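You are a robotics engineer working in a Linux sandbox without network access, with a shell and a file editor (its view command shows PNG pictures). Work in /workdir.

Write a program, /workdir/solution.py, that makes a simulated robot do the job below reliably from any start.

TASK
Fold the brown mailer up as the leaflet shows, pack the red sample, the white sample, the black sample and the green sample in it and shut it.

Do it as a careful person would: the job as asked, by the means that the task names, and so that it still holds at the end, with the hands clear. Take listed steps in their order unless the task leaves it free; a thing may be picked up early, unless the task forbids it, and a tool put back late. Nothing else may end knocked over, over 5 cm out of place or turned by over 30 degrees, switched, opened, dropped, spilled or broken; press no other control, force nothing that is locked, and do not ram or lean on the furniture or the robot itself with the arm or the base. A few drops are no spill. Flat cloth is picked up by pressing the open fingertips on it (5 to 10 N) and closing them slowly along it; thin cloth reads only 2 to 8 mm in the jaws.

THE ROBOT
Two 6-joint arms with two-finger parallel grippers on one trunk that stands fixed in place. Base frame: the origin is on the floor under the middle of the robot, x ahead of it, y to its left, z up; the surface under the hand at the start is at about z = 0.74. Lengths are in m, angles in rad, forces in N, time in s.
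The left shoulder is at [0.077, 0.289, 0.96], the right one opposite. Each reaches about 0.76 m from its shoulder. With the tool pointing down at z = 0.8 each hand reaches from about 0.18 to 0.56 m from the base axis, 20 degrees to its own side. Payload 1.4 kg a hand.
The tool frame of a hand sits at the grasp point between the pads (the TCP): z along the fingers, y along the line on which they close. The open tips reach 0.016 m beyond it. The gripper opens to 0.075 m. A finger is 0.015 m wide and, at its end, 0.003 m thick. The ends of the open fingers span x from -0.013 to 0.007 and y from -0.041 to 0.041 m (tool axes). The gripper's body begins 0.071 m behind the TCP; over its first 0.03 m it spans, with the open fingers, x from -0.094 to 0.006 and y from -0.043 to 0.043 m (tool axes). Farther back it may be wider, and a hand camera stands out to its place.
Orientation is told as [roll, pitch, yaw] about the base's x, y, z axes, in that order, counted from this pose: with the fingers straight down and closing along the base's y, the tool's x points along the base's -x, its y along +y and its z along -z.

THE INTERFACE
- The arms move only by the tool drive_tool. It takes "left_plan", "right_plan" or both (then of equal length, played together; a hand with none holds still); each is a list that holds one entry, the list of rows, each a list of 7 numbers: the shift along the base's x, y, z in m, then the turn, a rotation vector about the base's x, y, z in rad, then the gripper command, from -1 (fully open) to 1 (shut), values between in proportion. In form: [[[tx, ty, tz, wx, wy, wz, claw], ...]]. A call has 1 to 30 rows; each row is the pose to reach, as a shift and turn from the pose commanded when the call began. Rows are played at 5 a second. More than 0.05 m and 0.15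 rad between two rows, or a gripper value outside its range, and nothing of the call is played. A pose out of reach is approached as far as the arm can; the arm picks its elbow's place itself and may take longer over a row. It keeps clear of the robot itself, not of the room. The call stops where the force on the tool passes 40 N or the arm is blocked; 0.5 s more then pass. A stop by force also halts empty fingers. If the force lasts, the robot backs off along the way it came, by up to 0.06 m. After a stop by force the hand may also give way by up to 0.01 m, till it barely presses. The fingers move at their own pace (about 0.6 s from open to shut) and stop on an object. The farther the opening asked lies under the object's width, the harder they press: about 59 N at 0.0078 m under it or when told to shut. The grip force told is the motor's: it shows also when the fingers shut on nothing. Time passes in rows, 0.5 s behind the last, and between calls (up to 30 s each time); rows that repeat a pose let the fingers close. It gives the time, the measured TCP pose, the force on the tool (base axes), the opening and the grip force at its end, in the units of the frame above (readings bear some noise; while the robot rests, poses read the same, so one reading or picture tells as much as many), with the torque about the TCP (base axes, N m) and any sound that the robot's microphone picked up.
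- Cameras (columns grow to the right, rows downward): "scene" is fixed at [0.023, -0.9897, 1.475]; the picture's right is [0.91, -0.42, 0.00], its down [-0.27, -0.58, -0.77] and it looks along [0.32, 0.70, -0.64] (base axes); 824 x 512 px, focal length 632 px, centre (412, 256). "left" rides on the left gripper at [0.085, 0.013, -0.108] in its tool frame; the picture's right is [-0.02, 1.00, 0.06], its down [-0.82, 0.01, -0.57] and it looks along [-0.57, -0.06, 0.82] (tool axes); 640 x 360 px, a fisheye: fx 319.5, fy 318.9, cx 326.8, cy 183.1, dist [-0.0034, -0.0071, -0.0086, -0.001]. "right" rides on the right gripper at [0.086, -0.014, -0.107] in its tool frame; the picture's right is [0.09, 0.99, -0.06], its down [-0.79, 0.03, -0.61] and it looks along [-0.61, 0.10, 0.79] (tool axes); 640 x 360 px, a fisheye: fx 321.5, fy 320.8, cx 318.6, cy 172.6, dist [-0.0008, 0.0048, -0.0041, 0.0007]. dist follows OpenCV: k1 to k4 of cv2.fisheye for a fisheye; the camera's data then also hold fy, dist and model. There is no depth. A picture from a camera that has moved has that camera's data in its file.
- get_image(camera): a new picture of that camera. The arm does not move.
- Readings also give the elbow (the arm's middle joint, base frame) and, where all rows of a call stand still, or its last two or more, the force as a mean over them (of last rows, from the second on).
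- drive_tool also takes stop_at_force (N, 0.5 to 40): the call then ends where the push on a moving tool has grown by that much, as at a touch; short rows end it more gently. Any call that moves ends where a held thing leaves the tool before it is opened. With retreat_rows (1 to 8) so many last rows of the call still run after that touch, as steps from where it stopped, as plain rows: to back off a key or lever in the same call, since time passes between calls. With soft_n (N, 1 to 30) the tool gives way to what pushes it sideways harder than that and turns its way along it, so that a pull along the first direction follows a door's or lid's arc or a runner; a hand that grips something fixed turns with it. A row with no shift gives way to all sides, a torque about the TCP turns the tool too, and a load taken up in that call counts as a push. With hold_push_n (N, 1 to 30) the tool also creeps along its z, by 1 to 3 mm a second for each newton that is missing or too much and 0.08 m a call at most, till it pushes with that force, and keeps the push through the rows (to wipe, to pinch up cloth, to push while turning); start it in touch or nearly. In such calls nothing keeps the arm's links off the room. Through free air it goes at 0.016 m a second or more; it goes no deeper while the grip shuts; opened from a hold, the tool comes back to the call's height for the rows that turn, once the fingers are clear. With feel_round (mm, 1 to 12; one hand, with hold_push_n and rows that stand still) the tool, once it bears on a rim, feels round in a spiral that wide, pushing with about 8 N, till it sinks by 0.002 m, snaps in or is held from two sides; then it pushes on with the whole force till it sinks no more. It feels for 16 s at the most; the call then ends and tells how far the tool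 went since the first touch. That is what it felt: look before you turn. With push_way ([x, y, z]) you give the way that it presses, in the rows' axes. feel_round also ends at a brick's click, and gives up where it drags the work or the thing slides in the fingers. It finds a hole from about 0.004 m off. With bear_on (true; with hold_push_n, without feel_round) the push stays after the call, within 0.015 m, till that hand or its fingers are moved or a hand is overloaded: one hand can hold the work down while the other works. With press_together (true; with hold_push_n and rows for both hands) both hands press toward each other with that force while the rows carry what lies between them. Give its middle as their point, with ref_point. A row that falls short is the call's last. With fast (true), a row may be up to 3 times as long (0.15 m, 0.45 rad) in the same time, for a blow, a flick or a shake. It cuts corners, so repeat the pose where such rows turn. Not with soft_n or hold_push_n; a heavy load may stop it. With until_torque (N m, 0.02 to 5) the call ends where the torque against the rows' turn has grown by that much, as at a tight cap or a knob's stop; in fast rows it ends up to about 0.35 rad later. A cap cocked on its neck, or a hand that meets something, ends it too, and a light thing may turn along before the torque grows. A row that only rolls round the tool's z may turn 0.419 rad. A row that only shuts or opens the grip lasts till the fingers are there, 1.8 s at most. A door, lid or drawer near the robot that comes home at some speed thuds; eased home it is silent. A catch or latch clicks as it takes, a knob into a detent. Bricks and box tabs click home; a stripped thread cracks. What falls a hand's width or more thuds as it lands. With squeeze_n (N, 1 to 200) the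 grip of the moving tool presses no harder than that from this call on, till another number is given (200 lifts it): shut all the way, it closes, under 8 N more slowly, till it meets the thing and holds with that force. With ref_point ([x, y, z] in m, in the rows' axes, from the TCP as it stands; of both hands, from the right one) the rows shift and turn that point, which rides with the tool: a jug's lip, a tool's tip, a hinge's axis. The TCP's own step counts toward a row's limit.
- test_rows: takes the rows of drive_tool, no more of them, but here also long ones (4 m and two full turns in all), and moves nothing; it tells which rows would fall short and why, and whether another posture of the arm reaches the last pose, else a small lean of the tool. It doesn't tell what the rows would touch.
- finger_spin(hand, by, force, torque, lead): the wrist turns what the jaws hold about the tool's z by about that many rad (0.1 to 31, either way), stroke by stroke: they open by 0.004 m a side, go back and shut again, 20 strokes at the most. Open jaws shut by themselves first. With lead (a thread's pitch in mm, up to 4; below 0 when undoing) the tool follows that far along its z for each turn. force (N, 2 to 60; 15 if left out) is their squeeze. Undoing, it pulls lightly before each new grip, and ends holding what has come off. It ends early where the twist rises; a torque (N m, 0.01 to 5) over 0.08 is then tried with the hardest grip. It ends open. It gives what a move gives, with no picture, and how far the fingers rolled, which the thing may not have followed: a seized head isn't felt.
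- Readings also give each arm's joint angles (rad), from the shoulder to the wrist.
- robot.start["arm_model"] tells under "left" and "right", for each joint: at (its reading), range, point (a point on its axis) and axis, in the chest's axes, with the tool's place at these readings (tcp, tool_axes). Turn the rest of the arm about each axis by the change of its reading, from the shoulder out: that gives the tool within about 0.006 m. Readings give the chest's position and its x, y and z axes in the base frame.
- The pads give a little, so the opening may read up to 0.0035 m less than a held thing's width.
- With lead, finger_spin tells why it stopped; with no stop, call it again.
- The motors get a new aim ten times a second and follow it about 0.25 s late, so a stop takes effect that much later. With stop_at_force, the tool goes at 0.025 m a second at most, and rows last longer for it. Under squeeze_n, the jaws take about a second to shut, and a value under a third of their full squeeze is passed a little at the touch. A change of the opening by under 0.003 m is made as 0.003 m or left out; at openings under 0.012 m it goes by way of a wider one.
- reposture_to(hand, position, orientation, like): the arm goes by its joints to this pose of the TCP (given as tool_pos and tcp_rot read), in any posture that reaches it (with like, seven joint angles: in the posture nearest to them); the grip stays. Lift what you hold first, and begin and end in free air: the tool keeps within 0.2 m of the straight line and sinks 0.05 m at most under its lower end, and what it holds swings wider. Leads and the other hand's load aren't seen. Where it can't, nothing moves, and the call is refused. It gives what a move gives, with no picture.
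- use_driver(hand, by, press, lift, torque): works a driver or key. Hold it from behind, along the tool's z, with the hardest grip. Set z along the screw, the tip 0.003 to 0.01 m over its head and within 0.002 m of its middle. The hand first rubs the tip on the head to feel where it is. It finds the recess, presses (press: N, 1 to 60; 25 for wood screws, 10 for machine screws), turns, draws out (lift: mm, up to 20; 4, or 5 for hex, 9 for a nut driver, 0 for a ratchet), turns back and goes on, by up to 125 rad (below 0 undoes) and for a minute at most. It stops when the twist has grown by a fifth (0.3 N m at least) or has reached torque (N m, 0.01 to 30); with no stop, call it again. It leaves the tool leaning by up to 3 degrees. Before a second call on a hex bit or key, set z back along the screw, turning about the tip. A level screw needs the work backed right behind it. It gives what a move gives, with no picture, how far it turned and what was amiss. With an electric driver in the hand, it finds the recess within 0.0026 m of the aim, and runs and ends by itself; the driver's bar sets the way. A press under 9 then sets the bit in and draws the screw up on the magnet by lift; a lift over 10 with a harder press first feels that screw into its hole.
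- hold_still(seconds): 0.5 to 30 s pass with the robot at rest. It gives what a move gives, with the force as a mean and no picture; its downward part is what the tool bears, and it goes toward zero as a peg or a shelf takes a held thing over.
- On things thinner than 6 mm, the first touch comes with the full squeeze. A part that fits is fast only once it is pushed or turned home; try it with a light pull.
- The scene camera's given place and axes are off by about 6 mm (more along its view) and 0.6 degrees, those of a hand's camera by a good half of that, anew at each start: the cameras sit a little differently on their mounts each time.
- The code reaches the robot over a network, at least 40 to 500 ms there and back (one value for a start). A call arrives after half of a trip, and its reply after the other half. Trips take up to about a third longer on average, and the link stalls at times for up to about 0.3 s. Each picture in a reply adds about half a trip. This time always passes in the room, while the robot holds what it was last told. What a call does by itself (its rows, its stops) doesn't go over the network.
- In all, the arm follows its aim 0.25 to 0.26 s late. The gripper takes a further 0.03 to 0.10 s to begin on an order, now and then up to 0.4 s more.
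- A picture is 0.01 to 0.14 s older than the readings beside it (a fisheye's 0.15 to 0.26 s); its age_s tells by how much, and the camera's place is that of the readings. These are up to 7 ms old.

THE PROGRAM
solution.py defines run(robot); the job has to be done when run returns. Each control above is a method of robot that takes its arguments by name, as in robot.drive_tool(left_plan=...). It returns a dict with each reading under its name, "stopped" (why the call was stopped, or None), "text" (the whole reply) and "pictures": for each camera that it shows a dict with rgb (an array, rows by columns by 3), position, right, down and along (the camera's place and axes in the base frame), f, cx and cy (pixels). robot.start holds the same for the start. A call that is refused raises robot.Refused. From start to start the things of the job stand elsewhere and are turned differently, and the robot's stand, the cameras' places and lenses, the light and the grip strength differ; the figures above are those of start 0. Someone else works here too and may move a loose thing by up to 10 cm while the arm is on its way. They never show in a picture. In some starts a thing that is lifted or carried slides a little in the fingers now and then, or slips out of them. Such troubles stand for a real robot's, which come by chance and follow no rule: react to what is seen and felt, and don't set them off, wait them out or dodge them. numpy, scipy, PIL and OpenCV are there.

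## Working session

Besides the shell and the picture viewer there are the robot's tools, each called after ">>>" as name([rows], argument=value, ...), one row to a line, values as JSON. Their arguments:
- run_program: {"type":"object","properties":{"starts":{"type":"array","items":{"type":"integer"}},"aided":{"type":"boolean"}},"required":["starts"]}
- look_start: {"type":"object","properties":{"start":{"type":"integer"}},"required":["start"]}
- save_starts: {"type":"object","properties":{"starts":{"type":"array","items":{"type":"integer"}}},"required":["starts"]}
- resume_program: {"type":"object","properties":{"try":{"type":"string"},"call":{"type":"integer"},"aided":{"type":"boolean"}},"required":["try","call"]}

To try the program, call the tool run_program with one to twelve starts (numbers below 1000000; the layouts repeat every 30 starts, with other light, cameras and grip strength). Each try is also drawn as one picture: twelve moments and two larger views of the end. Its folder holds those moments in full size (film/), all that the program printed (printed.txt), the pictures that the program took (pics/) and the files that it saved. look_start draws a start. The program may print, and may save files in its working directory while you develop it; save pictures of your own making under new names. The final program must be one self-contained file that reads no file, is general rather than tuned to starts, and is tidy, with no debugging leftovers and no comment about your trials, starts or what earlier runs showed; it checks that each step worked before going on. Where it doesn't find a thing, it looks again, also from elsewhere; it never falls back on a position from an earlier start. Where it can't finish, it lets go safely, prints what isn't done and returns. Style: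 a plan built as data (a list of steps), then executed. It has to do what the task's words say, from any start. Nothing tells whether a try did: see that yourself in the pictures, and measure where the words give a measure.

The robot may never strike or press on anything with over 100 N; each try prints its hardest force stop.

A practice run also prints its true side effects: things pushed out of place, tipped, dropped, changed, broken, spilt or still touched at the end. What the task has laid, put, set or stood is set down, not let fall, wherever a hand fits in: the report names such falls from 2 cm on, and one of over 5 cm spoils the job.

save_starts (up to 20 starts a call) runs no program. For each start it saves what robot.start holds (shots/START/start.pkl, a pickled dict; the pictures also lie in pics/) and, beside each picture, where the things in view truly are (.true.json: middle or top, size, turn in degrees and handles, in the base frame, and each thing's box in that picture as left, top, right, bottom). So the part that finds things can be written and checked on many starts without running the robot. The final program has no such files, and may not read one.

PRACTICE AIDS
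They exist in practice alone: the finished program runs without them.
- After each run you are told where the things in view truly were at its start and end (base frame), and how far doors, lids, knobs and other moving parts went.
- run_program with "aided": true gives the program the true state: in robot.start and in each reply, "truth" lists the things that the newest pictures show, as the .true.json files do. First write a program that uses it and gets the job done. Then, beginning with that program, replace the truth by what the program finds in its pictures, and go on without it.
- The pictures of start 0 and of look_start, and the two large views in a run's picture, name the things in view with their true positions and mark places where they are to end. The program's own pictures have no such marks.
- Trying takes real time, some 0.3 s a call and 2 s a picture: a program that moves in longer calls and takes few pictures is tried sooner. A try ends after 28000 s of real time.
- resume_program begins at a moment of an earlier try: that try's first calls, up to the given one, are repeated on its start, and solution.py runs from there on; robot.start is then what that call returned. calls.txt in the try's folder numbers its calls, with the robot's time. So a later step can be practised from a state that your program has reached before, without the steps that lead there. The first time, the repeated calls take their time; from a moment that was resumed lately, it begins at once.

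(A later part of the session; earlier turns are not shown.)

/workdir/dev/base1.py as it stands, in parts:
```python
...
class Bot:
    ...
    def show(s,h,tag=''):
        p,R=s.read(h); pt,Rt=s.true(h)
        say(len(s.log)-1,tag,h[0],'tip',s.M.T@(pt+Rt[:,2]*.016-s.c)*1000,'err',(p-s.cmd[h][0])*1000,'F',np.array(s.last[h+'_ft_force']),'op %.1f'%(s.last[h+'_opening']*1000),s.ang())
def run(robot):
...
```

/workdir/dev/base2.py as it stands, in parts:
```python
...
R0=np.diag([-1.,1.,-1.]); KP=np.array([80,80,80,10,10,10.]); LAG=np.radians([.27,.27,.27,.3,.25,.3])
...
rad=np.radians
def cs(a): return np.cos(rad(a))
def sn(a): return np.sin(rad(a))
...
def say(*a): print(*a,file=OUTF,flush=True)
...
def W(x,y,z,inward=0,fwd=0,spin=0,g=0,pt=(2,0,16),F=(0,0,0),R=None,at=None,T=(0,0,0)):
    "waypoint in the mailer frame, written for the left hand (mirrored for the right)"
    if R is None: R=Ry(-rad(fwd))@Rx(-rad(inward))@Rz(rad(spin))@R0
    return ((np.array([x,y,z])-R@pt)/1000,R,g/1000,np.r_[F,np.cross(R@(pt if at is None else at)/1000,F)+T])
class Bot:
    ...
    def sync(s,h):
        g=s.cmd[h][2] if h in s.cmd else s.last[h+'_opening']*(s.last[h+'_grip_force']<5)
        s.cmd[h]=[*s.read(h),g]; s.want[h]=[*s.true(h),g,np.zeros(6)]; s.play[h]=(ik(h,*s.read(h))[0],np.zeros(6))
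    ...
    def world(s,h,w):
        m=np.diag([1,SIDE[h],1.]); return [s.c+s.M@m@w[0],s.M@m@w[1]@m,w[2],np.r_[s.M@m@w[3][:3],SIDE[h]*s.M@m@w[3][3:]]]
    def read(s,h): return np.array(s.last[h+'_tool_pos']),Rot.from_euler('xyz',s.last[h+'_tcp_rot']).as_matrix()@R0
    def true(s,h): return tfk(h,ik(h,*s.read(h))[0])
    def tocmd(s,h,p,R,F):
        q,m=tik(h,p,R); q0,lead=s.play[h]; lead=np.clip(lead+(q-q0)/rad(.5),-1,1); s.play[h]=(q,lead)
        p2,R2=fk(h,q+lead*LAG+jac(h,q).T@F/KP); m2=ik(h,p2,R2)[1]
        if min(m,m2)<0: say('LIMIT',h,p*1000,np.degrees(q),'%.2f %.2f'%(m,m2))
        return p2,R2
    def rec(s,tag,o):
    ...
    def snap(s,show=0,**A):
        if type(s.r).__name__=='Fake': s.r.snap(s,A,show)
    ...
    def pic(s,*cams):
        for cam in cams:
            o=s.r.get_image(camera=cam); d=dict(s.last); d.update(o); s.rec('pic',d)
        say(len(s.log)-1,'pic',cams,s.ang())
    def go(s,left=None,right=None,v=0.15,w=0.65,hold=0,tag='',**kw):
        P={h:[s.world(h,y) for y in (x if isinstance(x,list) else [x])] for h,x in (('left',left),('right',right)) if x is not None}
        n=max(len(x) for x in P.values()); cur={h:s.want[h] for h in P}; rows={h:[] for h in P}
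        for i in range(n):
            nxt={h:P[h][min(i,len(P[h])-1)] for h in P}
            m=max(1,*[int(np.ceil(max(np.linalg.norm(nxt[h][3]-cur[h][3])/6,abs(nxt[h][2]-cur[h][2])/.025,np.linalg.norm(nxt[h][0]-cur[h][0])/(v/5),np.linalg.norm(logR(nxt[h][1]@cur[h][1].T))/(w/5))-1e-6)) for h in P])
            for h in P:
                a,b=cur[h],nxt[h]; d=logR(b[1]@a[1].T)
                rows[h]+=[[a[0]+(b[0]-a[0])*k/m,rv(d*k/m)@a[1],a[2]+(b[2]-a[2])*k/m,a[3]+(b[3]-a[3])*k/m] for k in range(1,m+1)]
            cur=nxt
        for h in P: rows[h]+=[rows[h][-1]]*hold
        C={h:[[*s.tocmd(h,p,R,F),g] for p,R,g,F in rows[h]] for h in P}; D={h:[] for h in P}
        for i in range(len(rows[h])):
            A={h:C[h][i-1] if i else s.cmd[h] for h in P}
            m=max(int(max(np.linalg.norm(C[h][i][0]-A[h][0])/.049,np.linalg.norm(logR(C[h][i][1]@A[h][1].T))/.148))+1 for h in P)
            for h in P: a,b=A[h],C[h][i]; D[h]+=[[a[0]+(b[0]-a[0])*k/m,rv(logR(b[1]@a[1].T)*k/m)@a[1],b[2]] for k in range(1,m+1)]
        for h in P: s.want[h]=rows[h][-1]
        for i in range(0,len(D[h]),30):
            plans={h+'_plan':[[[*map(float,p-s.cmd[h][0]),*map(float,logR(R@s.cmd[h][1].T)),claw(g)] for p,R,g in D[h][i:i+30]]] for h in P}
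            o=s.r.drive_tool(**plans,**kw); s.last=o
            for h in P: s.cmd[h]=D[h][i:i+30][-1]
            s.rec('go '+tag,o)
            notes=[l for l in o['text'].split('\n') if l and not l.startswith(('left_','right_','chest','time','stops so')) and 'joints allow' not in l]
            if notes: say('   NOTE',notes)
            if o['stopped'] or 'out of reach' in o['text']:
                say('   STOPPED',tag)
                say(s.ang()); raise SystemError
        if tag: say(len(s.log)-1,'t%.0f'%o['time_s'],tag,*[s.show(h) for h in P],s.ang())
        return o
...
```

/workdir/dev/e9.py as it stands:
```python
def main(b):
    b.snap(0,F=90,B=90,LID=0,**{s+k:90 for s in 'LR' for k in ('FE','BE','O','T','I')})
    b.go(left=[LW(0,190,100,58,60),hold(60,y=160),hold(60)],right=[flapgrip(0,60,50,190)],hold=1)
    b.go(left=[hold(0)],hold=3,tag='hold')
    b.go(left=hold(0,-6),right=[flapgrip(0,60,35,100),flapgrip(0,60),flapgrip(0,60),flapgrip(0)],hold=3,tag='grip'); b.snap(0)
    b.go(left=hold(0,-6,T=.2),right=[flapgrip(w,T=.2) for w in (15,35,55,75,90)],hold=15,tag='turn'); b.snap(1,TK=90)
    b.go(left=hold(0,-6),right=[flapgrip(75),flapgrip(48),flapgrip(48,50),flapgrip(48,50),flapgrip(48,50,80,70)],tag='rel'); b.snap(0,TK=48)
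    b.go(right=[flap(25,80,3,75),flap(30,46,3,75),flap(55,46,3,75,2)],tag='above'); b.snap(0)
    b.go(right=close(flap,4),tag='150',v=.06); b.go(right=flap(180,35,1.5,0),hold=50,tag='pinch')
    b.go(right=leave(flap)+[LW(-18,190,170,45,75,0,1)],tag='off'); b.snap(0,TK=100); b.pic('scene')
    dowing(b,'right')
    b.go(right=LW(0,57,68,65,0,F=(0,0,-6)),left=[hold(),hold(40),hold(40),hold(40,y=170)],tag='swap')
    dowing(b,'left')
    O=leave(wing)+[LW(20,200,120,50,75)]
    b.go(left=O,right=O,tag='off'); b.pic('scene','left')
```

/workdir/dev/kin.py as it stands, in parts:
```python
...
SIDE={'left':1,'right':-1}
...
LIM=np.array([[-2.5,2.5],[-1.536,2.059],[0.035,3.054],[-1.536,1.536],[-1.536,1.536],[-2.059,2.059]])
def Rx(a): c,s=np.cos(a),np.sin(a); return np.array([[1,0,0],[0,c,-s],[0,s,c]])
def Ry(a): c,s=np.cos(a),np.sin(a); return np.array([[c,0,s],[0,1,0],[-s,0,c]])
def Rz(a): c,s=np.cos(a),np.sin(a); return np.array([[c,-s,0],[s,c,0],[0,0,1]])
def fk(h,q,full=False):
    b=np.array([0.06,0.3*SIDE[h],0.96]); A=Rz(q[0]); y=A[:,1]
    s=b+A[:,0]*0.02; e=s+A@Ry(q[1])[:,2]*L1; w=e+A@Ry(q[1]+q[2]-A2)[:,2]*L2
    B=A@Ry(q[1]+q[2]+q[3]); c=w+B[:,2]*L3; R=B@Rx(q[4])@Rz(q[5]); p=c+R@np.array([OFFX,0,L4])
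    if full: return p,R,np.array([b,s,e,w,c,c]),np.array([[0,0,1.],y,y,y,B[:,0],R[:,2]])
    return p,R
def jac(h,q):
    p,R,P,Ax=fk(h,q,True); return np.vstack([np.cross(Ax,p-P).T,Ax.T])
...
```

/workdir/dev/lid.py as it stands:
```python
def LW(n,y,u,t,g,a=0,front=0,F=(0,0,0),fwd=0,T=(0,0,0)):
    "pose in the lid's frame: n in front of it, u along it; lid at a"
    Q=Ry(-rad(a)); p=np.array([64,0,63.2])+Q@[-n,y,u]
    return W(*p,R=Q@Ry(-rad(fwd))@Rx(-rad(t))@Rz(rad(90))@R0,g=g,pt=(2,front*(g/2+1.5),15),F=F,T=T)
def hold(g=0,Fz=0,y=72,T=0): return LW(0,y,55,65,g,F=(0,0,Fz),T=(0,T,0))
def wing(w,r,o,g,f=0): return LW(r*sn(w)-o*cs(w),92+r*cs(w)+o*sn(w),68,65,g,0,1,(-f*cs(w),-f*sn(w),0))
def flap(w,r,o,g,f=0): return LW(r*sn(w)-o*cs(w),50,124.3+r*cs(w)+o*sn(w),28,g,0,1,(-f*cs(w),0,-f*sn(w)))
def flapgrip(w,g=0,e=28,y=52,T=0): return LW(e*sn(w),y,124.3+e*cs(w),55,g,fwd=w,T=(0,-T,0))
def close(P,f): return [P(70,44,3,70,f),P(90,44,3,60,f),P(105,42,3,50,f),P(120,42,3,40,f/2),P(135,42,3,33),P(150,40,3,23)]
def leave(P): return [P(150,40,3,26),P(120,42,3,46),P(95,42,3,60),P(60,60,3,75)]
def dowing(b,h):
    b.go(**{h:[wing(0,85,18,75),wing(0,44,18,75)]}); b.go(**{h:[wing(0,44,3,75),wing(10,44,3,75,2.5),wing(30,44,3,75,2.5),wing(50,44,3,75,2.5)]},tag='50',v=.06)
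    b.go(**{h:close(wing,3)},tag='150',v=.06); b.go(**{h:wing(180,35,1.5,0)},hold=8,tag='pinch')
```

>>> resume_program(try="038_start8", call=55, aided=true)

```text
start 8: the program ran to its end; ended at 223 s after 5 calls; force stops 0; side effects: sample box lid is still touched; sample box flap is still touched; sample box left dust is still touched; picture: runs/041_start8/film.png
truly, at the start (base frame, m): brown mailer middle [0.391, -0.007, 0.748], turned -92.0 degrees; red sample middle [0.28, 0.346, 0.756], turned 0.0 degrees; brown mailer inside top [0.395, -0.007, 0.75], turned -92.0 degrees; white sample middle [0.41, -0.377, 0.756], turned -148.0 degrees; black sample middle [0.283, -0.264, 0.756], turned 177.0 degrees; green sample middle [0.507, 0.285, 0.756], turned -67.0 degrees; brown mailer left front ear middle [0.302, 0.125, 0.748], turned to -0.0 degrees (shut 90.0, open 0.0); brown mailer right front ear middle [0.293, -0.132, 0.748], turned to -0.0 degrees (shut 90.0, open 0.0); brown mailer right outer wall middle [0.387, -0.142, 0.748], turned to 0.0 degrees (shut 90.0, open 0.0); brown mailer right wall top middle [0.386, -0.176, 0.748], turned to 0.0 degrees (shut 90.0, open 0.0); brown mailer left outer wall middle [0.396, 0.128, 0.748], turned to 0.0 degrees (shut 90.0, open 0.0); brown mailer left wall top middle [0.397, 0.163, 0.748], turned to 0.0 degrees (shut 90.0, open 0.0); brown mailer right inner wall middle [0.385, -0.211, 0.748], turned to 0.0 degrees (shut 90.0, open 0.0); brown mailer left inner wall middle [0.398, 0.197, 0.748], turned to 0.0 degrees (shut 90.0, open 0.0); brown mailer front wall middle [0.296, -0.003, 0.748], turned to 0.0 degrees (shut 90.0, open 0.0); brown mailer right back ear middle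 [0.481, -0.138, 0.748], turned to 0.0 degrees (shut 90.0, open 0.0)
truly, at the end (base frame, m): brown mailer middle [0.391, -0.01, 0.748], turned -92.0 degrees; red sample middle [0.28, 0.346, 0.756], turned 0.0 degrees; brown mailer inside top [0.395, -0.01, 0.75], turned -92.0 degrees; white sample middle [0.41, -0.377, 0.756], turned -148.0 degrees; black sample middle [0.283, -0.264, 0.756], turned 177.0 degrees; green sample middle [0.507, 0.285, 0.756], turned -67.0 degrees; brown mailer left lid wing middle [0.46, 0.103, 0.875], turned to 0.4 degrees (shut 90.0, open 0.0); brown mailer tuck flap middle [0.428, -0.012, 0.938], turned to 86.0 degrees (shut 90.0, open 0.0); brown mailer left wall top middle [0.395, 0.09, 0.811], turned to 93.0 degrees (shut 90.0, open 0.0); brown mailer right lid wing middle [0.452, -0.128, 0.875], turned to -1.4 degrees (shut 90.0, open 0.0); brown mailer lid middle [0.456, -0.013, 0.874], turned to 0.4 degrees (shut 90.0, open 0.0); brown mailer left inner wall middle [0.395, 0.086, 0.78], turned to 86.4 degrees (shut 90.0, open 0.0); brown mailer left outer wall middle [0.395, 0.093, 0.78], turned to 89.6 degrees (shut 90.0, open 0.0); brown mailer back wall middle [0.455, -0.013, 0.78], turned to 89.7 degrees (shut 90.0, open 0.0); brown mailer right wall top middle [0.388, -0.11, 0.811], turned to 93.2 degrees (shut 90.0, open 0.0); brown mailer right back ear middle [0.423, -0.112, 0.779], turned to 89.6 degrees (shut 90.0, open 0.0)
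truly, parts that move: brown mailer left front ear turns from 90 (shut) to 0 (open) degrees: -0 at the start, -0 to 89.6 on the way, 89.6 at the end; brown mailer right front ear turns from 90 (shut) to 0 (open) degrees: -0 at the start, -0 to 89.6 on the way, 89.6 at the end; brown mailer right outer wall turns from 90 (shut) to 0 (open) degrees: 0 at the start, 0 to 89.6 on the way, 89.6 at the end; brown mailer right wall top turns from 90 (shut) to 0 (open) degrees: 0 at the start, 0 to 93.2 on the way, 93.2 at the end; brown mailer left outer wall turns from 90 (shut) to 0 (open) degrees: 0 at the start, 0 to 89.6 on the way, 89.6 at the end; brown mailer left wall top turns from 90 (shut) to 0 (open) degrees: 0 at the start, 0 to 93 on the way, 93 at the end; brown mailer right inner wall turns from 90 (shut) to 0 (open) degrees: 0 at the start, 0 to 86.1 on the way, 86.1 at the end; brown mailer left inner wall turns from 90 (shut) to 0 (open) degrees: 0 at the start, 0 to 86.4 on the way, 86.4 at the end
```

```bash
cd /workdir && dev/o 2>&1 | tail -40
```

```text
runs/041_start8/ 08:04
2 t215 hold l(-0 0 -1|2) B90 LBE90 LFE90 LI86 LW-1 LO90 LT93 RW-1 @[0.393, -0.01, 0.748] -92.0 0
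3 t219 grip l(-2 1 -3|2) r(-0 -0 -1|2) LW0 @[0.391, -0.01, 0.748] -92.0 0
LIMIT right [418.7 -73.4 935.5] [ 12.4  32.9 147.2 -91.8 -41.2  93.9] -0.03 -0.09
LIMIT right [418.7 -73.4 935.5] [ 12.4  32.9 147.2 -91.8 -41.2  93.9] -0.03 -0.09
LIMIT right [418.7 -73.4 935.5] [ 12.4  32.9 147.2 -91.8 -41.2  93.9] -0.03 -0.09
LIMIT right [418.7 -73.4 935.5] [ 12.4  32.9 147.2 -91.8 -41.2  93.9] -0.03 -0.09
LIMIT right [418.7 -73.4 935.5] [ 12.4  32.9 147.2 -91.8 -41.2  93.9] -0.03 -0.09
LIMIT right [418.7 -73.4 935.5] [ 12.4  32.9 147.2 -91.8 -41.2  93.9] -0.03 -0.09
LIMIT right [418.7 -73.4 935.5] [ 12.4  32.9 147.2 -91.8 -41.2  93.9] -0.03 -0.09
LIMIT right [418.7 -73.4 935.5] [ 12.4  32.9 147.2 -91.8 -41.2  93.9] -0.03 -0.09
LIMIT right [418.7 -73.4 935.5] [ 12.4  32.9 147.2 -91.8 -41.2  93.9] -0.03 -0.09
LIMIT right [418.7 -73.4 935.5] [ 12.4  32.9 147.2 -91.8 -41.2  93.9] -0.03 -0.09
LIMIT right [418.7 -73.4 935.5] [ 12.4  32.9 147.2 -91.8 -41.2  93.9] -0.03 -0.09
LIMIT right [418.7 -73.4 935.5] [ 12.4  32.9 147.2 -91.8 -41.2  93.9] -0.03 -0.09
LIMIT right [418.7 -73.4 935.5] [ 12.4  32.9 147.2 -91.8 -41.2  93.9] -0.03 -0.09
LIMIT right [418.7 -73.4 935.5] [ 12.4  32.9 147.2 -91.8 -41.2  93.9] -0.03 -0.09
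LIMIT right [418.7 -73.4 935.5] [ 12.4  32.9 147.2 -91.8 -41.2  93.9] -0.03 -0.09
LIMIT right [418.7 -73.4 935.5] [ 12.4  32.9 147.2 -91.8 -41.2  93.9] -0.03 -0.09
   NOTE ['right hand out of reach, approached as far as the arm can: row 15 (row 15: joint 4 at its end (1 is at the shoulder); short by 0.003 m and 0.052 rad)']
   STOPPED turn
TK86
5 pic ('scene',) 
60 222.7 s get_image
```

```bash
cd /workdir && python - <<'EOF'
s=open('dev/base2.py').read()
s=s.replace("""        if min(m,m2)<0: say('LIMIT',h,p*1000,np.degrees(q),'%.2f %.2f'%(m,m2))
""","""        if min(m,m2)<0 and getattr(s,'lim',0)!=len(s.log): s.lim=len(s.log); say('LIMIT',h,p*1000,np.degrees(q),'%.2f %.2f'%(m,m2))
        p2,R2=fk(h,np.clip(q+lead*LAG+jac(h,q).T@F/KP,*LIM.T))
""")
open('dev/base2.py','w').write(s)
s=open('dev/lid.py').read()
s=s.replace("y=72,T=0): return LW(0,y,55,65,g,","y=72,T=0,a=0): return LW(0,y,55,65,g,a,").replace("y=52,T=0): return LW(e*sn(w),y,124.3+e*cs(w),55,g,","y=52,T=0,a=0): return LW(e*sn(w),y,124.3+e*cs(w),55,g,a,")
open('dev/lid.py','w').write(s)
s=open('dev/e9.py').read()
s=s.replace("left=hold(0,-6,T=.2),right=[flapgrip(w,T=.2) for w in (15,35,55,75,90)]","left=[hold(0,-6,T=.2,a=-w/9) for w in (15,35,55,75,96)],right=[flapgrip(w,T=.2,a=-w/9) for w in (15,35,55,75,96)]")
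open('dev/e9.py','w').write(s)
EOF
RES=038_start8:55 dev/mk dev/prim.py dev/lid.py dev/e9.py | grep -v NEAR
```

```text
23 pic ('scene', 'left') 
```

>>> resume_program(try="038_start8", call=55, aided=true)

```text
start 8: the program ran to its end; ended at 271 s after 23 calls; force stops 0; side effects: none; picture: runs/042_start8/film.png
truly, at the start (base frame, m): brown mailer middle [0.391, -0.007, 0.748], turned -92.0 degrees; red sample middle [0.28, 0.346, 0.756], turned 0.0 degrees; brown mailer inside top [0.395, -0.007, 0.75], turned -92.0 degrees; white sample middle [0.41, -0.377, 0.756], turned -148.0 degrees; black sample middle [0.283, -0.264, 0.756], turned 177.0 degrees; green sample middle [0.507, 0.285, 0.756], turned -67.0 degrees; brown mailer left front ear middle [0.302, 0.125, 0.748], turned to -0.0 degrees (shut 90.0, open 0.0); brown mailer right front ear middle [0.293, -0.132, 0.748], turned to -0.0 degrees (shut 90.0, open 0.0); brown mailer right outer wall middle [0.387, -0.142, 0.748], turned to 0.0 degrees (shut 90.0, open 0.0); brown mailer right wall top middle [0.386, -0.176, 0.748], turned to 0.0 degrees (shut 90.0, open 0.0); brown mailer left outer wall middle [0.396, 0.128, 0.748], turned to 0.0 degrees (shut 90.0, open 0.0); brown mailer left wall top middle [0.397, 0.163, 0.748], turned to 0.0 degrees (shut 90.0, open 0.0); brown mailer right inner wall middle [0.385, -0.211, 0.748], turned to 0.0 degrees (shut 90.0, open 0.0); brown mailer left inner wall middle [0.398, 0.197, 0.748], turned to 0.0 degrees (shut 90.0, open 0.0); brown mailer front wall middle [0.296, -0.003, 0.748], turned to 0.0 degrees (shut 90.0, open 0.0); brown mailer right back ear middle [0.481, -0.138, 0.748], turned to 0.0 degrees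 (shut 90.0, open 0.0)
truly, at the end (base frame, m): brown mailer middle [0.401, -0.016, 0.748], turned -92.0 degrees; red sample middle [0.28, 0.346, 0.756], turned 0.0 degrees; brown mailer inside top [0.405, -0.016, 0.75], turned -92.0 degrees; white sample middle [0.41, -0.377, 0.756], turned -148.0 degrees; black sample middle [0.283, -0.264, 0.756], turned 177.0 degrees; green sample middle [0.507, 0.285, 0.756], turned -67.0 degrees; brown mailer right lid wing middle [0.439, -0.104, 0.875], turned to 103.3 degrees (shut 90.0, open 0.0); brown mailer left lid wing middle [0.445, 0.072, 0.875], turned to 95.6 degrees (shut 90.0, open 0.0); brown mailer right wall top middle [0.397, -0.116, 0.811], turned to 93.2 degrees (shut 90.0, open 0.0); brown mailer left wall top middle [0.405, 0.084, 0.811], turned to 92.9 degrees (shut 90.0, open 0.0); brown mailer right outer wall middle [0.397, -0.119, 0.78], turned to 89.6 degrees (shut 90.0, open 0.0); brown mailer right inner wall middle [0.397, -0.112, 0.78], turned to 86.2 degrees (shut 90.0, open 0.0); brown mailer left outer wall middle [0.405, 0.088, 0.78], turned to 89.6 degrees (shut 90.0, open 0.0); brown mailer right front ear middle [0.362, -0.115, 0.779], turned to 89.6 degrees (shut 90.0, open 0.0); brown mailer tuck flap middle [0.438, -0.017, 0.929], turned to 103.8 degrees (shut 90.0, open 0.0); brown mailer left inner wall middle [0.405, 0.08, 0.78], turned to 86.4 degrees (shut 90.0, open 0.0)
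truly, parts that move: brown mailer left front ear turns from 90 (shut) to 0 (open) degrees: -0 at the start, -0 to 89.6 on the way, 89.6 at the end; brown mailer right front ear turns from 90 (shut) to 0 (open) degrees: -0 at the start, -0 to 89.6 on the way, 89.6 at the end; brown mailer right outer wall turns from 90 (shut) to 0 (open) degrees: 0 at the start, 0 to 89.6 on the way, 89.6 at the end; brown mailer right wall top turns from 90 (shut) to 0 (open) degrees: 0 at the start, 0 to 93.2 on the way, 93.2 at the end; brown mailer left outer wall turns from 90 (shut) to 0 (open) degrees: 0 at the start, 0 to 89.6 on the way, 89.6 at the end; brown mailer left wall top turns from 90 (shut) to 0 (open) degrees: 0 at the start, 0 to 93 on the way, 92.9 at the end; brown mailer right inner wall turns from 90 (shut) to 0 (open) degrees: 0 at the start, 0 to 86.2 on the way, 86.2 at the end; brown mailer left inner wall turns from 90 (shut) to 0 (open) degrees: 0 at the start, 0 to 86.4 on the way, 86.4 at the end
```

```bash
cd /workdir && dev/o 2>&1 | tail -40
```

```text
runs/042_start8/ 08:07
2 t215 hold l(0 -0 -1|2) B90 LBE90 LFE90 LI86 LW-1 LO90 LT93 RW-1 @[0.392, -0.01, 0.748] -92.0 0
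3 t219 grip l(-1 0 -3|2) r(0 -1 -1|2) LW0 @[0.391, -0.01, 0.749] -92.0 0
4 t225 turn l(-1 -0 -4|2) r(-0 0 -2|2) LW1 LID-3 RT93 TK94 @[0.388, -0.01, 0.755] -93.0 6
5 t229 rel l(-2 -0 -4|2) r(-1 2 -3|50) LID1 TK50 @[0.389, -0.011, 0.75] -92.0 1
6 t232 above r(-2 1 -5|75) TK66 @[0.389, -0.011, 0.749] -92.0 1
7 t234 150 r(-0 -3 17|24) LW0 TK136 @[0.391, -0.011, 0.749] -92.0 1
9 t245 pinch r(-1 -3 17|5) LID2 TK172 @[0.392, -0.011, 0.749] -92.0 1
10 t248 off r(-0 3 1|75) LW1 LID1 TK104 @[0.392, -0.011, 0.749] -92.0 0
11 pic ('scene',) 
13 t252 50 r(-0 0 -1|74) LW2 LID0 RBE90 RW46 @[0.389, -0.009, 0.748] -94.0 0
14 t254 150 r(-1 1 -2|23) LW1 RW153 @[0.392, -0.011, 0.748] -92.0 0
15 t257 pinch r(-3 1 -2|7) LW2 RW172 @[0.391, -0.01, 0.749] -92.0 1
16 t260 swap l(1 1 1|40) r(-1 2 -5|7) LW1 LID-1 RI86 RO90 @[0.393, -0.009, 0.749] -93.0 1
18 t263 50 l(1 -2 0|75) LW52 @[0.392, -0.007, 0.748] -93.0 0
19 t266 150 l(6 6 0|20) LW148 @[0.394, -0.009, 0.749] -94.0 0
20 t268 pinch l(1 7 -0|6) LW172 @[0.393, -0.01, 0.749] -93.0 0
21 t271 off l(0 2 -2|75) r(0 -0 -1|75) LW96 RFE90 RW103 @[0.401, -0.016, 0.748] -92.0 0
23 pic ('scene', 'left') 
78 270.8 s get_image
```

View /workdir/tmp/a.png

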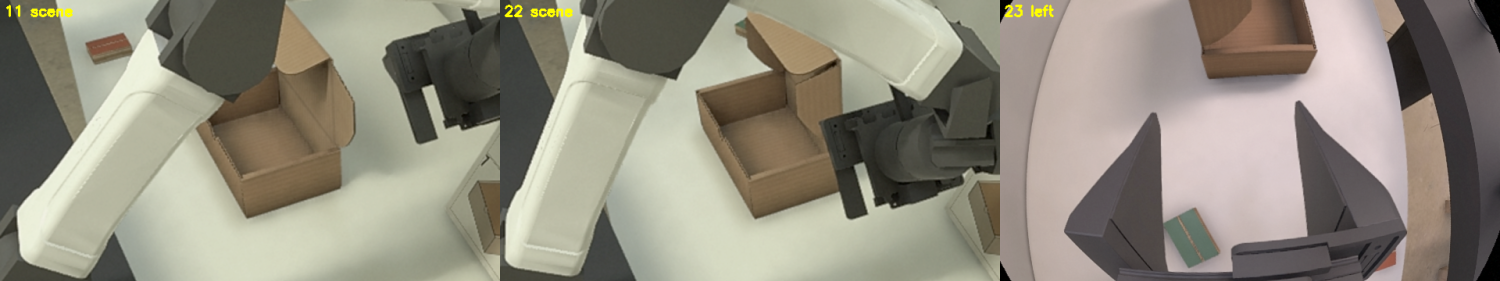

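```bash
cd /workdir
cat > dev/e5.py <<'EOF'
def rim(up,Fz=0): return W(-10,97,64.5+up,53,spin=90,g=70,pt=(-2,0,16),F=(0,0,Fz))
def fork(a,u,g,lean,n=-2,f=2.2,y=0):
    Q=Ry(-rad(a)); p=np.array([64,0,63.2])+Q@[-n,y,u]
    return W(*p,R=Ry(-rad(lean))@Rx(-rad(20))@Rz(rad(-90))@R0,g=g,pt=(2,g/2+.5,15.5),F=Q@[-f,0,0])
def main(b):
    b.c=np.array([.401,-.016,.748]); b.snap(0,F=90,B=90,LID=0,TK=104,LW=96,RW=103,**{s+k:90 for s in 'LR' for k in ('FE','BE','O','T','I')})
    b.go(left=[W(-10,130,90,53,spin=90,g=70),rim(8),rim(3),rim(0),rim(0,-12)],right=[W(30,190,220,20,10,30,g=75),fork(0,170,75,8,-12,0,100),fork(0,160,75,5,-12,0),fork(0,102,75,0,-12,0)],tag='rim'); b.snap(0)
    b.go(right=[fork(0,102,75,0,f=0),fork(5,102,75,0),fork(20,100,75,0),fork(38,94,60,0)],tag='38',v=.06); b.snap(0,LID=38)
    b.go(right=[fork(48,88,44,10),fork(58,88,41,20)],tag='58',v=.06); b.snap(1,LID=58); b.pic('left')
    b.go(right=[fork(64,88,41,26),fork(71,88,41,31)],tag='71',v=.06); b.snap(0,LID=71); b.pic('left')
    b.go(right=[fork(76,88,42,20),fork(82,88,44,8)],left=[rim(0),W(-10,130,85,53,spin=90,g=70)],tag='82',v=.06); b.pic('left')
    b.go(right=[fork(90,88,44,-4),fork(90,88,44,-4,f=10)],hold=3,tag='90',v=.06); b.pic('left')
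    b.go(right=[fork(90,88,44,-4,f=20)],hold=3,tag='20N')
    b.go(right=[fork(90,88,44,-4,f=0),fork(90,88,44,0,-80,0)],hold=3,tag='off'); b.pic('left','scene')
EOF
RES=042_start8:76 dev/mk dev/prim.py dev/lid.py dev/e5.py
```

```text
15 pic ('left', 'scene') 
```

>>> resume_program(try="042_start8", call=76, aided=true)

```text
start 8: the program ran to its end; ended at 283 s after 5 calls; force stops 0; side effects: sample box lid is still touched; sample box flap is still touched; sample box left dust is still touched; picture: runs/043_start8/film.png
truly, at the start (base frame, m): brown mailer middle [0.391, -0.007, 0.748], turned -92.0 degrees; red sample middle [0.28, 0.346, 0.756], turned 0.0 degrees; brown mailer inside top [0.395, -0.007, 0.75], turned -92.0 degrees; white sample middle [0.41, -0.377, 0.756], turned -148.0 degrees; black sample middle [0.283, -0.264, 0.756], turned 177.0 degrees; green sample middle [0.507, 0.285, 0.756], turned -67.0 degrees; brown mailer left front ear middle [0.302, 0.125, 0.748], turned to -0.0 degrees (shut 90.0, open 0.0); brown mailer right front ear middle [0.293, -0.132, 0.748], turned to -0.0 degrees (shut 90.0, open 0.0); brown mailer right outer wall middle [0.387, -0.142, 0.748], turned to 0.0 degrees (shut 90.0, open 0.0); brown mailer right wall top middle [0.386, -0.176, 0.748], turned to 0.0 degrees (shut 90.0, open 0.0); brown mailer left outer wall middle [0.396, 0.128, 0.748], turned to 0.0 degrees (shut 90.0, open 0.0); brown mailer left wall top middle [0.397, 0.163, 0.748], turned to 0.0 degrees (shut 90.0, open 0.0); brown mailer right inner wall middle [0.385, -0.211, 0.748], turned to 0.0 degrees (shut 90.0, open 0.0); brown mailer left inner wall middle [0.398, 0.197, 0.748], turned to 0.0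 degrees (shut 90.0, open 0.0); brown mailer front wall middle [0.296, -0.003, 0.748], turned to 0.0 degrees (shut 90.0, open 0.0); brown mailer right back ear middle [0.481, -0.138, 0.748], turned to 0.0 degrees (shut 90.0, open 0.0)
truly, at the end (base frame, m): brown mailer middle [0.39, -0.018, 0.748], turned -98.0 degrees; red sample middle [0.28, 0.346, 0.756], turned 0.0 degrees; brown mailer inside top [0.394, -0.019, 0.75], turned -98.0 degrees; white sample middle [0.41, -0.377, 0.756], turned -148.0 degrees; black sample middle [0.283, -0.264, 0.756], turned 177.0 degrees; green sample middle [0.507, 0.285, 0.756], turned -67.0 degrees; brown mailer left wall top middle [0.405, 0.081, 0.811], turned to 92.9 degrees (shut 90.0, open 0.0); brown mailer left lid wing middle [0.399, 0.068, 0.826], turned to 102.6 degrees (shut 90.0, open 0.0); brown mailer tuck flap middle [0.345, -0.011, 0.85], turned to 115.2 degrees (shut 90.0, open 0.0); brown mailer left outer wall middle [0.405, 0.084, 0.78], turned to 89.6 degrees (shut 90.0, open 0.0); brown mailer left inner wall middle [0.404, 0.077, 0.78], turned to 86.4 degrees (shut 90.0, open 0.0); brown mailer lid middle [0.4, -0.019, 0.845], turned to 56.3 degrees (shut 90.0, open 0.0); brown mailer left front ear middle [0.37, 0.086, 0.779], turned to 89.6 degrees (shut 90.0, open 0.0); brown mailer front wall middle [0.327, -0.009, 0.78], turned to 89.9 degrees (shut 90.0, open 0.0); brown mailer right lid wing middle [0.374, -0.103, 0.826], turned to 103.1 degrees (shut 90.0, open 0.0); brown mailer right wall top middle [0.375, -0.117, 0.811], turned to 93.1 degrees (shut 90.0, open 0.0)
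truly, parts that move: brown mailer left front ear turns from 90 (shut) to 0 (open) degrees: -0 at the start, -0 to 89.6 on the way, 89.6 at the end; brown mailer right front ear turns from 90 (shut) to 0 (open) degrees: -0 at the start, -0 to 89.6 on the way, 89.6 at the end; brown mailer right outer wall turns from 90 (shut) to 0 (open) degrees: 0 at the start, 0 to 89.6 on the way, 89.6 at the end; brown mailer right wall top turns from 90 (shut) to 0 (open) degrees: 0 at the start, 0 to 93.2 on the way, 93.1 at the end; brown mailer left outer wall turns from 90 (shut) to 0 (open) degrees: 0 at the start, 0 to 89.6 on the way, 89.6 at the end; brown mailer left wall top turns from 90 (shut) to 0 (open) degrees: 0 at the start, 0 to 93 on the way, 92.9 at the end; brown mailer right inner wall turns from 90 (shut) to 0 (open) degrees: 0 at the start, 0 to 86.2 on the way, 86.2 at the end; brown mailer left inner wall turns from 90 (shut) to 0 (open) degrees: 0 at the start, 0 to 86.4 on the way, 86.4 at the end
```

```bash
cd /workdir && dev/o 2>&1 | tail -40
```

```text
runs/043_start8/ 08:13
2 t279 rim l(2 -1 0|69) r(-1 1 -1|75) F90 LBE90 LFE90 LI86 LW96 LO90 LT93 RW103 TK104 @[0.401, -0.016, 0.748] -92.0 0
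3 t281 38 r(2 3 3|60) LW95 LID28 @[0.392, -0.016, 0.748] -97.0 0
   NOTE ['stopped in row 4 (right hand): the held thing left the tool; the commanded pose is now the measured one']
   STOPPED 58
LW103 LID56 TK115 @[0.39, -0.018, 0.748] -98.0 0
5 pic ('scene',) 
81 283.2 s get_image
```

View /workdir/tmp/a.png

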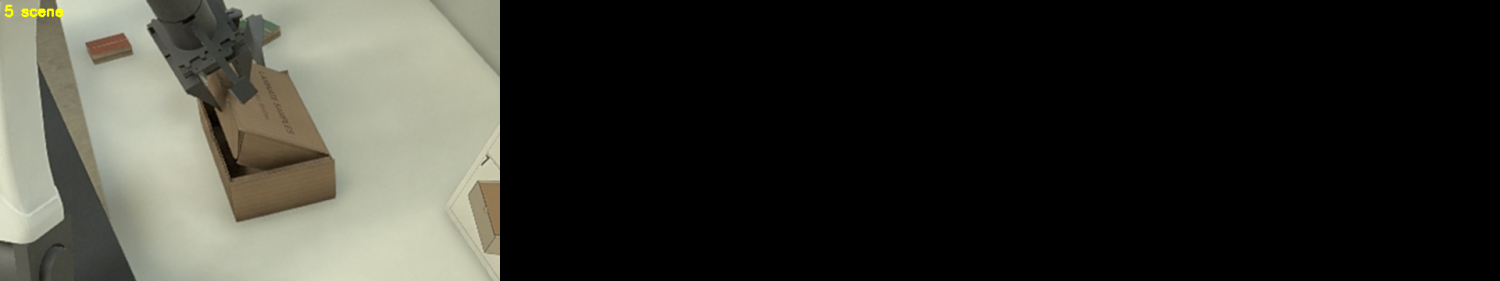

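```bash
cd /workdir && python - <<'EOF'
import pickle,numpy as np
L=pickle.load(open('runs/043_start8/log.pkl','rb'))
for d in L[2:5]:
    print(d['tag'],d['time_s'],d['stopped'],*[ (d[h+'_tool_pos'],d[h+'_ft_force'],d[h+'_opening'],d[h+'_grip_force']) for h in ('left','right')])
s=open('dev/base2.py').read()
s=s.replace("""            if o['stopped'] or 'out""","""            if 'left the tool' in o['text']:
                for k in SIDE: s.cmd[k]=[*s.read(k),s.cmd[k][2]]
                keep=dict(s.want)
                for k in SIDE: s.want[k]=[*s.true(k),s.cmd[k][2],np.zeros(6)]
                return s.go(**{k:tuple(keep[k]) for k in SIDE},raw=True,tag=tag,v=v)
            if o['stopped'] or 'out""").replace("tag='',**kw):","tag='',raw=False,**kw):").replace("[s.world(h,y) for y in","[y if raw else s.world(h,y) for y in")
open('dev/base2.py','w').write(s)
s=open('dev/e5.py').read()
s=s.replace("rim(0,-12)","rim(0,-20)").replace("f=2.2,y=0","f=2.2,y=-25")
open('dev/e5.py','w').write(s)
EOF
RES=042_start8:76 dev/mk dev/prim.py dev/lid.py dev/e5.py
```

```text
go rim 279.0 None ([0.4032, 0.0914, 0.8213], [1.2, -0.9, 12.8], 0.069, 0.0) ([0.4345, -0.0208, 0.9298], [0.0, -0.2, 0.2], 0.075, 0.0)
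go 38 281.2 None ([0.4027, 0.0908, 0.8217], [-0.4, -0.5, 12.9], 0.069, 0.1) ([0.3761, -0.0195, 0.9071], [3.1, 1.0, 3.0], 0.0605, 0.1)
go 58 283.1 stopped in row 4 (right hand): the held thing left the tool; the commanded pose is now the measured one ([0.405, 0.0883, 0.8283], [-0.1, 1.1, -0.7], 0.069, 0.1) ([0.3501, -0.0175, 0.8717], [-1.2, -0.7, 1.6], 0.0393, 2.2)
15 pic ('left', 'scene') 
```

>>> resume_program(try="042_start8", call=76, aided=true)

```text
start 8: the program ran to its end; ended at 294 s after 15 calls; force stops 0; side effects: sample box lid is still touched; sample box flap is still touched; picture: runs/044_start8/film.png
truly, at the start (base frame, m): brown mailer middle [0.391, -0.007, 0.748], turned -92.0 degrees; red sample middle [0.28, 0.346, 0.756], turned 0.0 degrees; brown mailer inside top [0.395, -0.007, 0.75], turned -92.0 degrees; white sample middle [0.41, -0.377, 0.756], turned -148.0 degrees; black sample middle [0.283, -0.264, 0.756], turned 177.0 degrees; green sample middle [0.507, 0.285, 0.756], turned -67.0 degrees; brown mailer left front ear middle [0.302, 0.125, 0.748], turned to -0.0 degrees (shut 90.0, open 0.0); brown mailer right front ear middle [0.293, -0.132, 0.748], turned to -0.0 degrees (shut 90.0, open 0.0); brown mailer right outer wall middle [0.387, -0.142, 0.748], turned to 0.0 degrees (shut 90.0, open 0.0); brown mailer right wall top middle [0.386, -0.176, 0.748], turned to 0.0 degrees (shut 90.0, open 0.0); brown mailer left outer wall middle [0.396, 0.128, 0.748], turned to 0.0 degrees (shut 90.0, open 0.0); brown mailer left wall top middle [0.397, 0.163, 0.748], turned to 0.0 degrees (shut 90.0, open 0.0); brown mailer right inner wall middle [0.385, -0.211, 0.748], turned to 0.0 degrees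 (shut 90.0, open 0.0); brown mailer left inner wall middle [0.398, 0.197, 0.748], turned to 0.0 degrees (shut 90.0, open 0.0); brown mailer front wall middle [0.296, -0.003, 0.748], turned to 0.0 degrees (shut 90.0, open 0.0); brown mailer right back ear middle [0.481, -0.138, 0.748], turned to 0.0 degrees (shut 90.0, open 0.0)
truly, at the end (base frame, m): brown mailer middle [0.302, -0.016, 0.793], turned -92.0 degrees; red sample middle [0.28, 0.346, 0.756], turned 0.0 degrees; white sample middle [0.41, -0.377, 0.756], turned -148.0 degrees; black sample middle [0.283, -0.264, 0.756], turned 177.0 degrees; green sample middle [0.507, 0.285, 0.756], turned -67.0 degrees; brown mailer tuck flap middle [0.363, -0.008, 0.917], turned to 115.3 degrees (shut 90.0, open 0.0); brown mailer lid middle [0.39, -0.013, 0.868], turned to 38.4 degrees (shut 90.0, open 0.0); brown mailer left lid wing middle [0.37, 0.077, 0.862], turned to 95.4 degrees (shut 90.0, open 0.0); brown mailer left wall top middle [0.342, 0.087, 0.836], turned to 94.1 degrees (shut 90.0, open 0.0); brown mailer left outer wall middle [0.324, 0.089, 0.811], turned to 89.6 degrees (shut 90.0, open 0.0); brown mailer left inner wall middle [0.324, 0.082, 0.811], turned to 85.3 degrees (shut 90.0, open 0.0); brown mailer left front ear middle [0.295, 0.088, 0.83], turned to 89.6 degrees (shut 90.0, open 0.0); brown mailer front wall middle [0.269, -0.01, 0.855], turned to 90.7 degrees (shut 90.0, open 0.0); brown mailer right lid wing middle [0.364, -0.099, 0.875], turned to 103.1 degrees (shut 90.0, open 0.0); brown mailer back wall middle [0.373, -0.019, 0.781], turned to 89.0 degrees (shut 90.0, open 0.0); brown mailer right wall top middle [0.335, -0.113, 0.851], turned to 93.1 degrees (shut 90.0,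 open 0.0)
truly, parts that move: brown mailer left front ear turns from 90 (shut) to 0 (open) degrees: -0 at the start, -0 to 89.6 on the way, 89.6 at the end; brown mailer right front ear turns from 90 (shut) to 0 (open) degrees: -0 at the start, -0 to -0 on the way, -0 at the end; brown mailer right outer wall turns from 90 (shut) to 0 (open) degrees: 0 at the start, 0 to 89.6 on the way, 89.6 at the end; brown mailer right wall top turns from 90 (shut) to 0 (open) degrees: 0 at the start, 0 to 93.2 on the way, 93.1 at the end; brown mailer left outer wall turns from 90 (shut) to 0 (open) degrees: 0 at the start, 0 to 89.7 on the way, 89.6 at the end; brown mailer left wall top turns from 90 (shut) to 0 (open) degrees: 0 at the start, 0 to 94.9 on the way, 94.1 at the end; brown mailer right inner wall turns from 90 (shut) to 0 (open) degrees: 0 at the start, 0 to 86.2 on the way, 86.2 at the end; brown mailer left inner wall turns from 90 (shut) to 0 (open) degrees: 0 at the start, 0 to 86.4 on the way, 85.3 at the end
```

```bash
cd /workdir && dev/o 2>&1 | tail -40
```

```text
runs/044_start8/ 08:15
2 t279 rim l(-1 -1 -2|69) r(-1 0 1|75) B90 F90 LI86 LW95 LO90 LT95 RW103 RT93 TK104 @[0.401, -0.016, 0.748] -92.0 0
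3 t282 38 r(31 -0 14|60) B91 LW96 LID11 @[0.4, -0.016, 0.749] -93.0 0
4 t283 58 r(27 -1 33|54) LW101 LID22 TK113 @[0.399, -0.016, 0.749] -93.0 0
5 pic ('left',) 
6 t284 71 r(22 -0 39|54) LW103 LID34 TK114 @[0.399, -0.016, 0.748] -93.0 0
7 pic ('left',) 
8 t287 82 l(0 0 1|69) r(56 -11 61|53) B89 LI85 LW96 LT94 LID24 TK115 @[0.404, -0.005, 0.751] -96.0 2
9 pic ('left',) @[0.405, -0.005, 0.751] -96.0 2
10 t289 90 r(82 -11 45|52) B85 F91 LW95 LID67 @[0.399, -0.002, 0.795] -95.0 47
11 pic ('left',) 
12 t291 20N r(81 -10 39|52) 
13 t293 off r(8 -5 3|52) B89 LID38 @[0.302, -0.016, 0.793] -92.0 36
15 pic ('left', 'scene') 
91 293.4 s get_image
```

View /workdir/tmp/a.png

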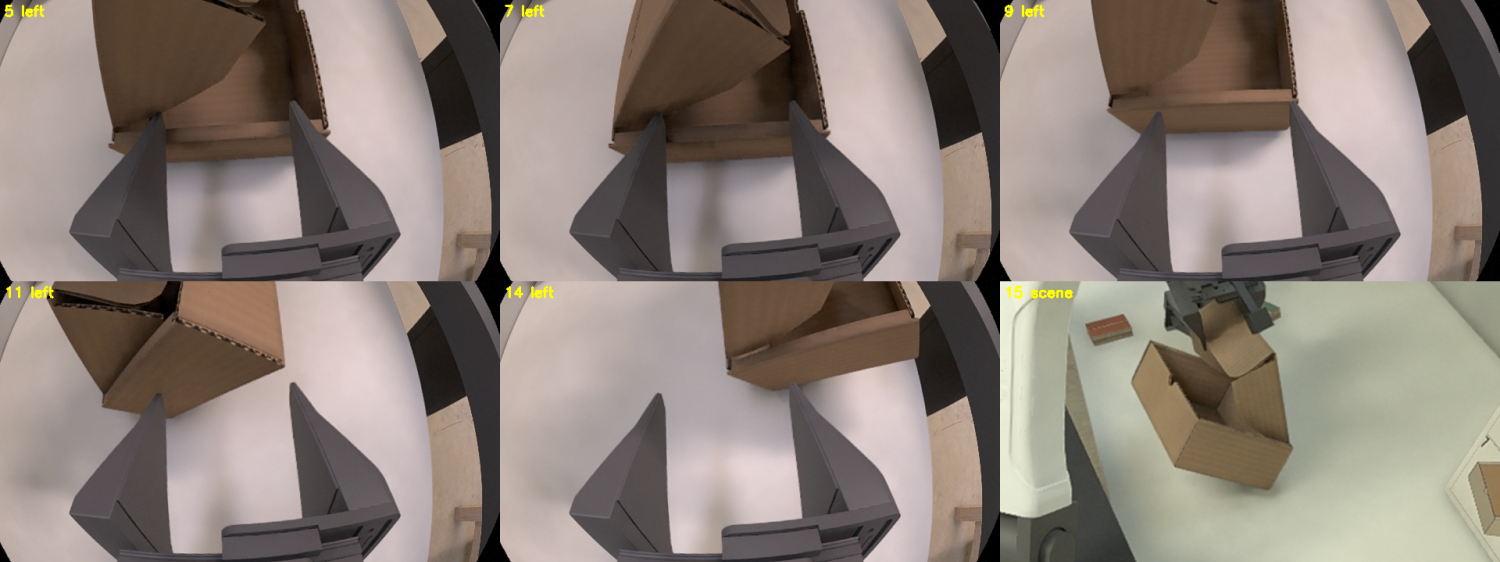

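```bash
cd /workdir && python - <<'EOF'
s=open('dev/e5.py').read()
s=s.replace("W(-10,97,64.5+up,53,spin=90,g=70","W(-30,101,64.5+up,55,spin=90,g=44").replace("W(-10,130,90,53,spin=90,g=70)","W(-30,130,90,55,spin=90,g=44)").replace("W(-10,130,85,53,spin=90,g=70)","W(-30,130,85,55,spin=90,g=44)").replace("tag='38',v=.06","tag='38',v=.06,squeeze_n=8")
open('dev/e5.py','w').write(s)
EOF
RES=042_start8:76 dev/mk dev/prim.py dev/lid.py dev/e5.py
```

```text
15 pic ('left', 'scene') 
```

>>> resume_program(try="042_start8", call=76, aided=true)

```text
start 8: the program ran to its end; ended at 295 s after 15 calls; force stops 0; side effects: none; picture: runs/045_start8/film.png
truly, at the start (base frame, m): brown mailer middle [0.391, -0.007, 0.748], turned -92.0 degrees; red sample middle [0.28, 0.346, 0.756], turned 0.0 degrees; brown mailer inside top [0.395, -0.007, 0.75], turned -92.0 degrees; white sample middle [0.41, -0.377, 0.756], turned -148.0 degrees; black sample middle [0.283, -0.264, 0.756], turned 177.0 degrees; green sample middle [0.507, 0.285, 0.756], turned -67.0 degrees; brown mailer left front ear middle [0.302, 0.125, 0.748], turned to -0.0 degrees (shut 90.0, open 0.0); brown mailer right front ear middle [0.293, -0.132, 0.748], turned to -0.0 degrees (shut 90.0, open 0.0); brown mailer right outer wall middle [0.387, -0.142, 0.748], turned to 0.0 degrees (shut 90.0, open 0.0); brown mailer right wall top middle [0.386, -0.176, 0.748], turned to 0.0 degrees (shut 90.0, open 0.0); brown mailer left outer wall middle [0.396, 0.128, 0.748], turned to 0.0 degrees (shut 90.0, open 0.0); brown mailer left wall top middle [0.397, 0.163, 0.748], turned to 0.0 degrees (shut 90.0, open 0.0); brown mailer right inner wall middle [0.385, -0.211,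 0.748], turned to 0.0 degrees (shut 90.0, open 0.0); brown mailer left inner wall middle [0.398, 0.197, 0.748], turned to 0.0 degrees (shut 90.0, open 0.0); brown mailer front wall middle [0.296, -0.003, 0.748], turned to 0.0 degrees (shut 90.0, open 0.0); brown mailer right back ear middle [0.481, -0.138, 0.748], turned to 0.0 degrees (shut 90.0, open 0.0)
truly, at the end (base frame, m): brown mailer middle [0.392, -0.021, 0.748], turned -97.0 degrees; red sample middle [0.28, 0.346, 0.756], turned 0.0 degrees; white sample middle [0.41, -0.377, 0.756], turned -148.0 degrees; black sample middle [0.283, -0.264, 0.756], turned 177.0 degrees; green sample middle [0.507, 0.285, 0.756], turned -67.0 degrees; brown mailer tuck flap middle [0.341, -0.014, 0.854], turned to 103.4 degrees (shut 90.0, open 0.0); brown mailer left wall top middle [0.405, 0.079, 0.811], turned to 92.9 degrees (shut 90.0, open 0.0); brown mailer left lid wing middle [0.4, 0.069, 0.827], turned to 95.4 degrees (shut 90.0, open 0.0); brown mailer lid middle [0.402, -0.022, 0.846], turned to 55.2 degrees (shut 90.0, open 0.0); brown mailer left outer wall middle [0.405, 0.082, 0.78], turned to 89.6 degrees (shut 90.0, open 0.0); brown mailer left inner wall middle [0.404, 0.075, 0.78], turned to 86.4 degrees (shut 90.0, open 0.0); brown mailer front wall middle [0.328, -0.012, 0.78], turned to 89.5 degrees (shut 90.0, open 0.0); brown mailer right lid wing middle [0.377, -0.106, 0.827], turned to 103.0 degrees (shut 90.0, open 0.0); brown mailer right wall top middle [0.379, -0.12, 0.811], turned to 93.1 degrees (shut 90.0, open 0.0); brown mailer back wall middle [0.454, -0.029, 0.78], turned to 91.2 degrees (shut 90.0, open 0.0); brown mailer right front ear middle [0.343, -0.115, 0.779], turned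 to 89.6 degrees (shut 90.0, open 0.0)
truly, parts that move: brown mailer left front ear turns from 90 (shut) to 0 (open) degrees: -0 at the start, -0 to -0 on the way, -0 at the end; brown mailer right front ear turns from 90 (shut) to 0 (open) degrees: -0 at the start, -0 to 89.6 on the way, 89.6 at the end; brown mailer right outer wall turns from 90 (shut) to 0 (open) degrees: 0 at the start, 0 to 89.6 on the way, 89.6 at the end; brown mailer right wall top turns from 90 (shut) to 0 (open) degrees: 0 at the start, 0 to 93.2 on the way, 93.1 at the end; brown mailer left outer wall turns from 90 (shut) to 0 (open) degrees: 0 at the start, 0 to 89.9 on the way, 89.6 at the end; brown mailer left wall top turns from 90 (shut) to 0 (open) degrees: 0 at the start, 0 to 92.9 on the way, 92.9 at the end; brown mailer right inner wall turns from 90 (shut) to 0 (open) degrees: 0 at the start, 0 to 86.2 on the way, 86.2 at the end; brown mailer left inner wall turns from 90 (shut) to 0 (open) degrees: 0 at the start, 0 to 86.4 on the way, 86.4 at the end
```

```bash
cd /workdir && dev/o 2>&1 | tail -40
```

```text
runs/045_start8/ 08:19
2 t280 rim l(2 0 -3|44) r(-1 -0 -1|75) B90 F90 LI86 LW96 LO90 LT93 RW103 RT93 TK104 @[0.401, -0.016, 0.748] -92.0 0
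3 t282 38 r(1 4 1|61) B91 LW95 LID31 @[0.393, -0.02, 0.748] -96.0 0
4 t283 58 r(-5 2 0|47) LID54 TK115 @[0.391, -0.021, 0.748] -97.0 0
5 pic ('left',) 
6 t285 71 r(-6 2 -2|44) LID70
7 pic ('left',) 
8 t288 82 l(1 1 3|44) r(-2 2 -1|45) LID82 TK103 @[0.392, -0.021, 0.748] -97.0 0
9 pic ('left',) 
10 t290 90 r(-2 4 -4|45) LID92 @[0.391, -0.021, 0.748] -97.0 0
11 pic ('left',) 
12 t292 20N r(-3 5 -7|45) 
13 t294 off r(0 0 -1|45) LID55 @[0.392, -0.021, 0.748] -97.0 0
15 pic ('left', 'scene') 
91 294.5 s get_image
```

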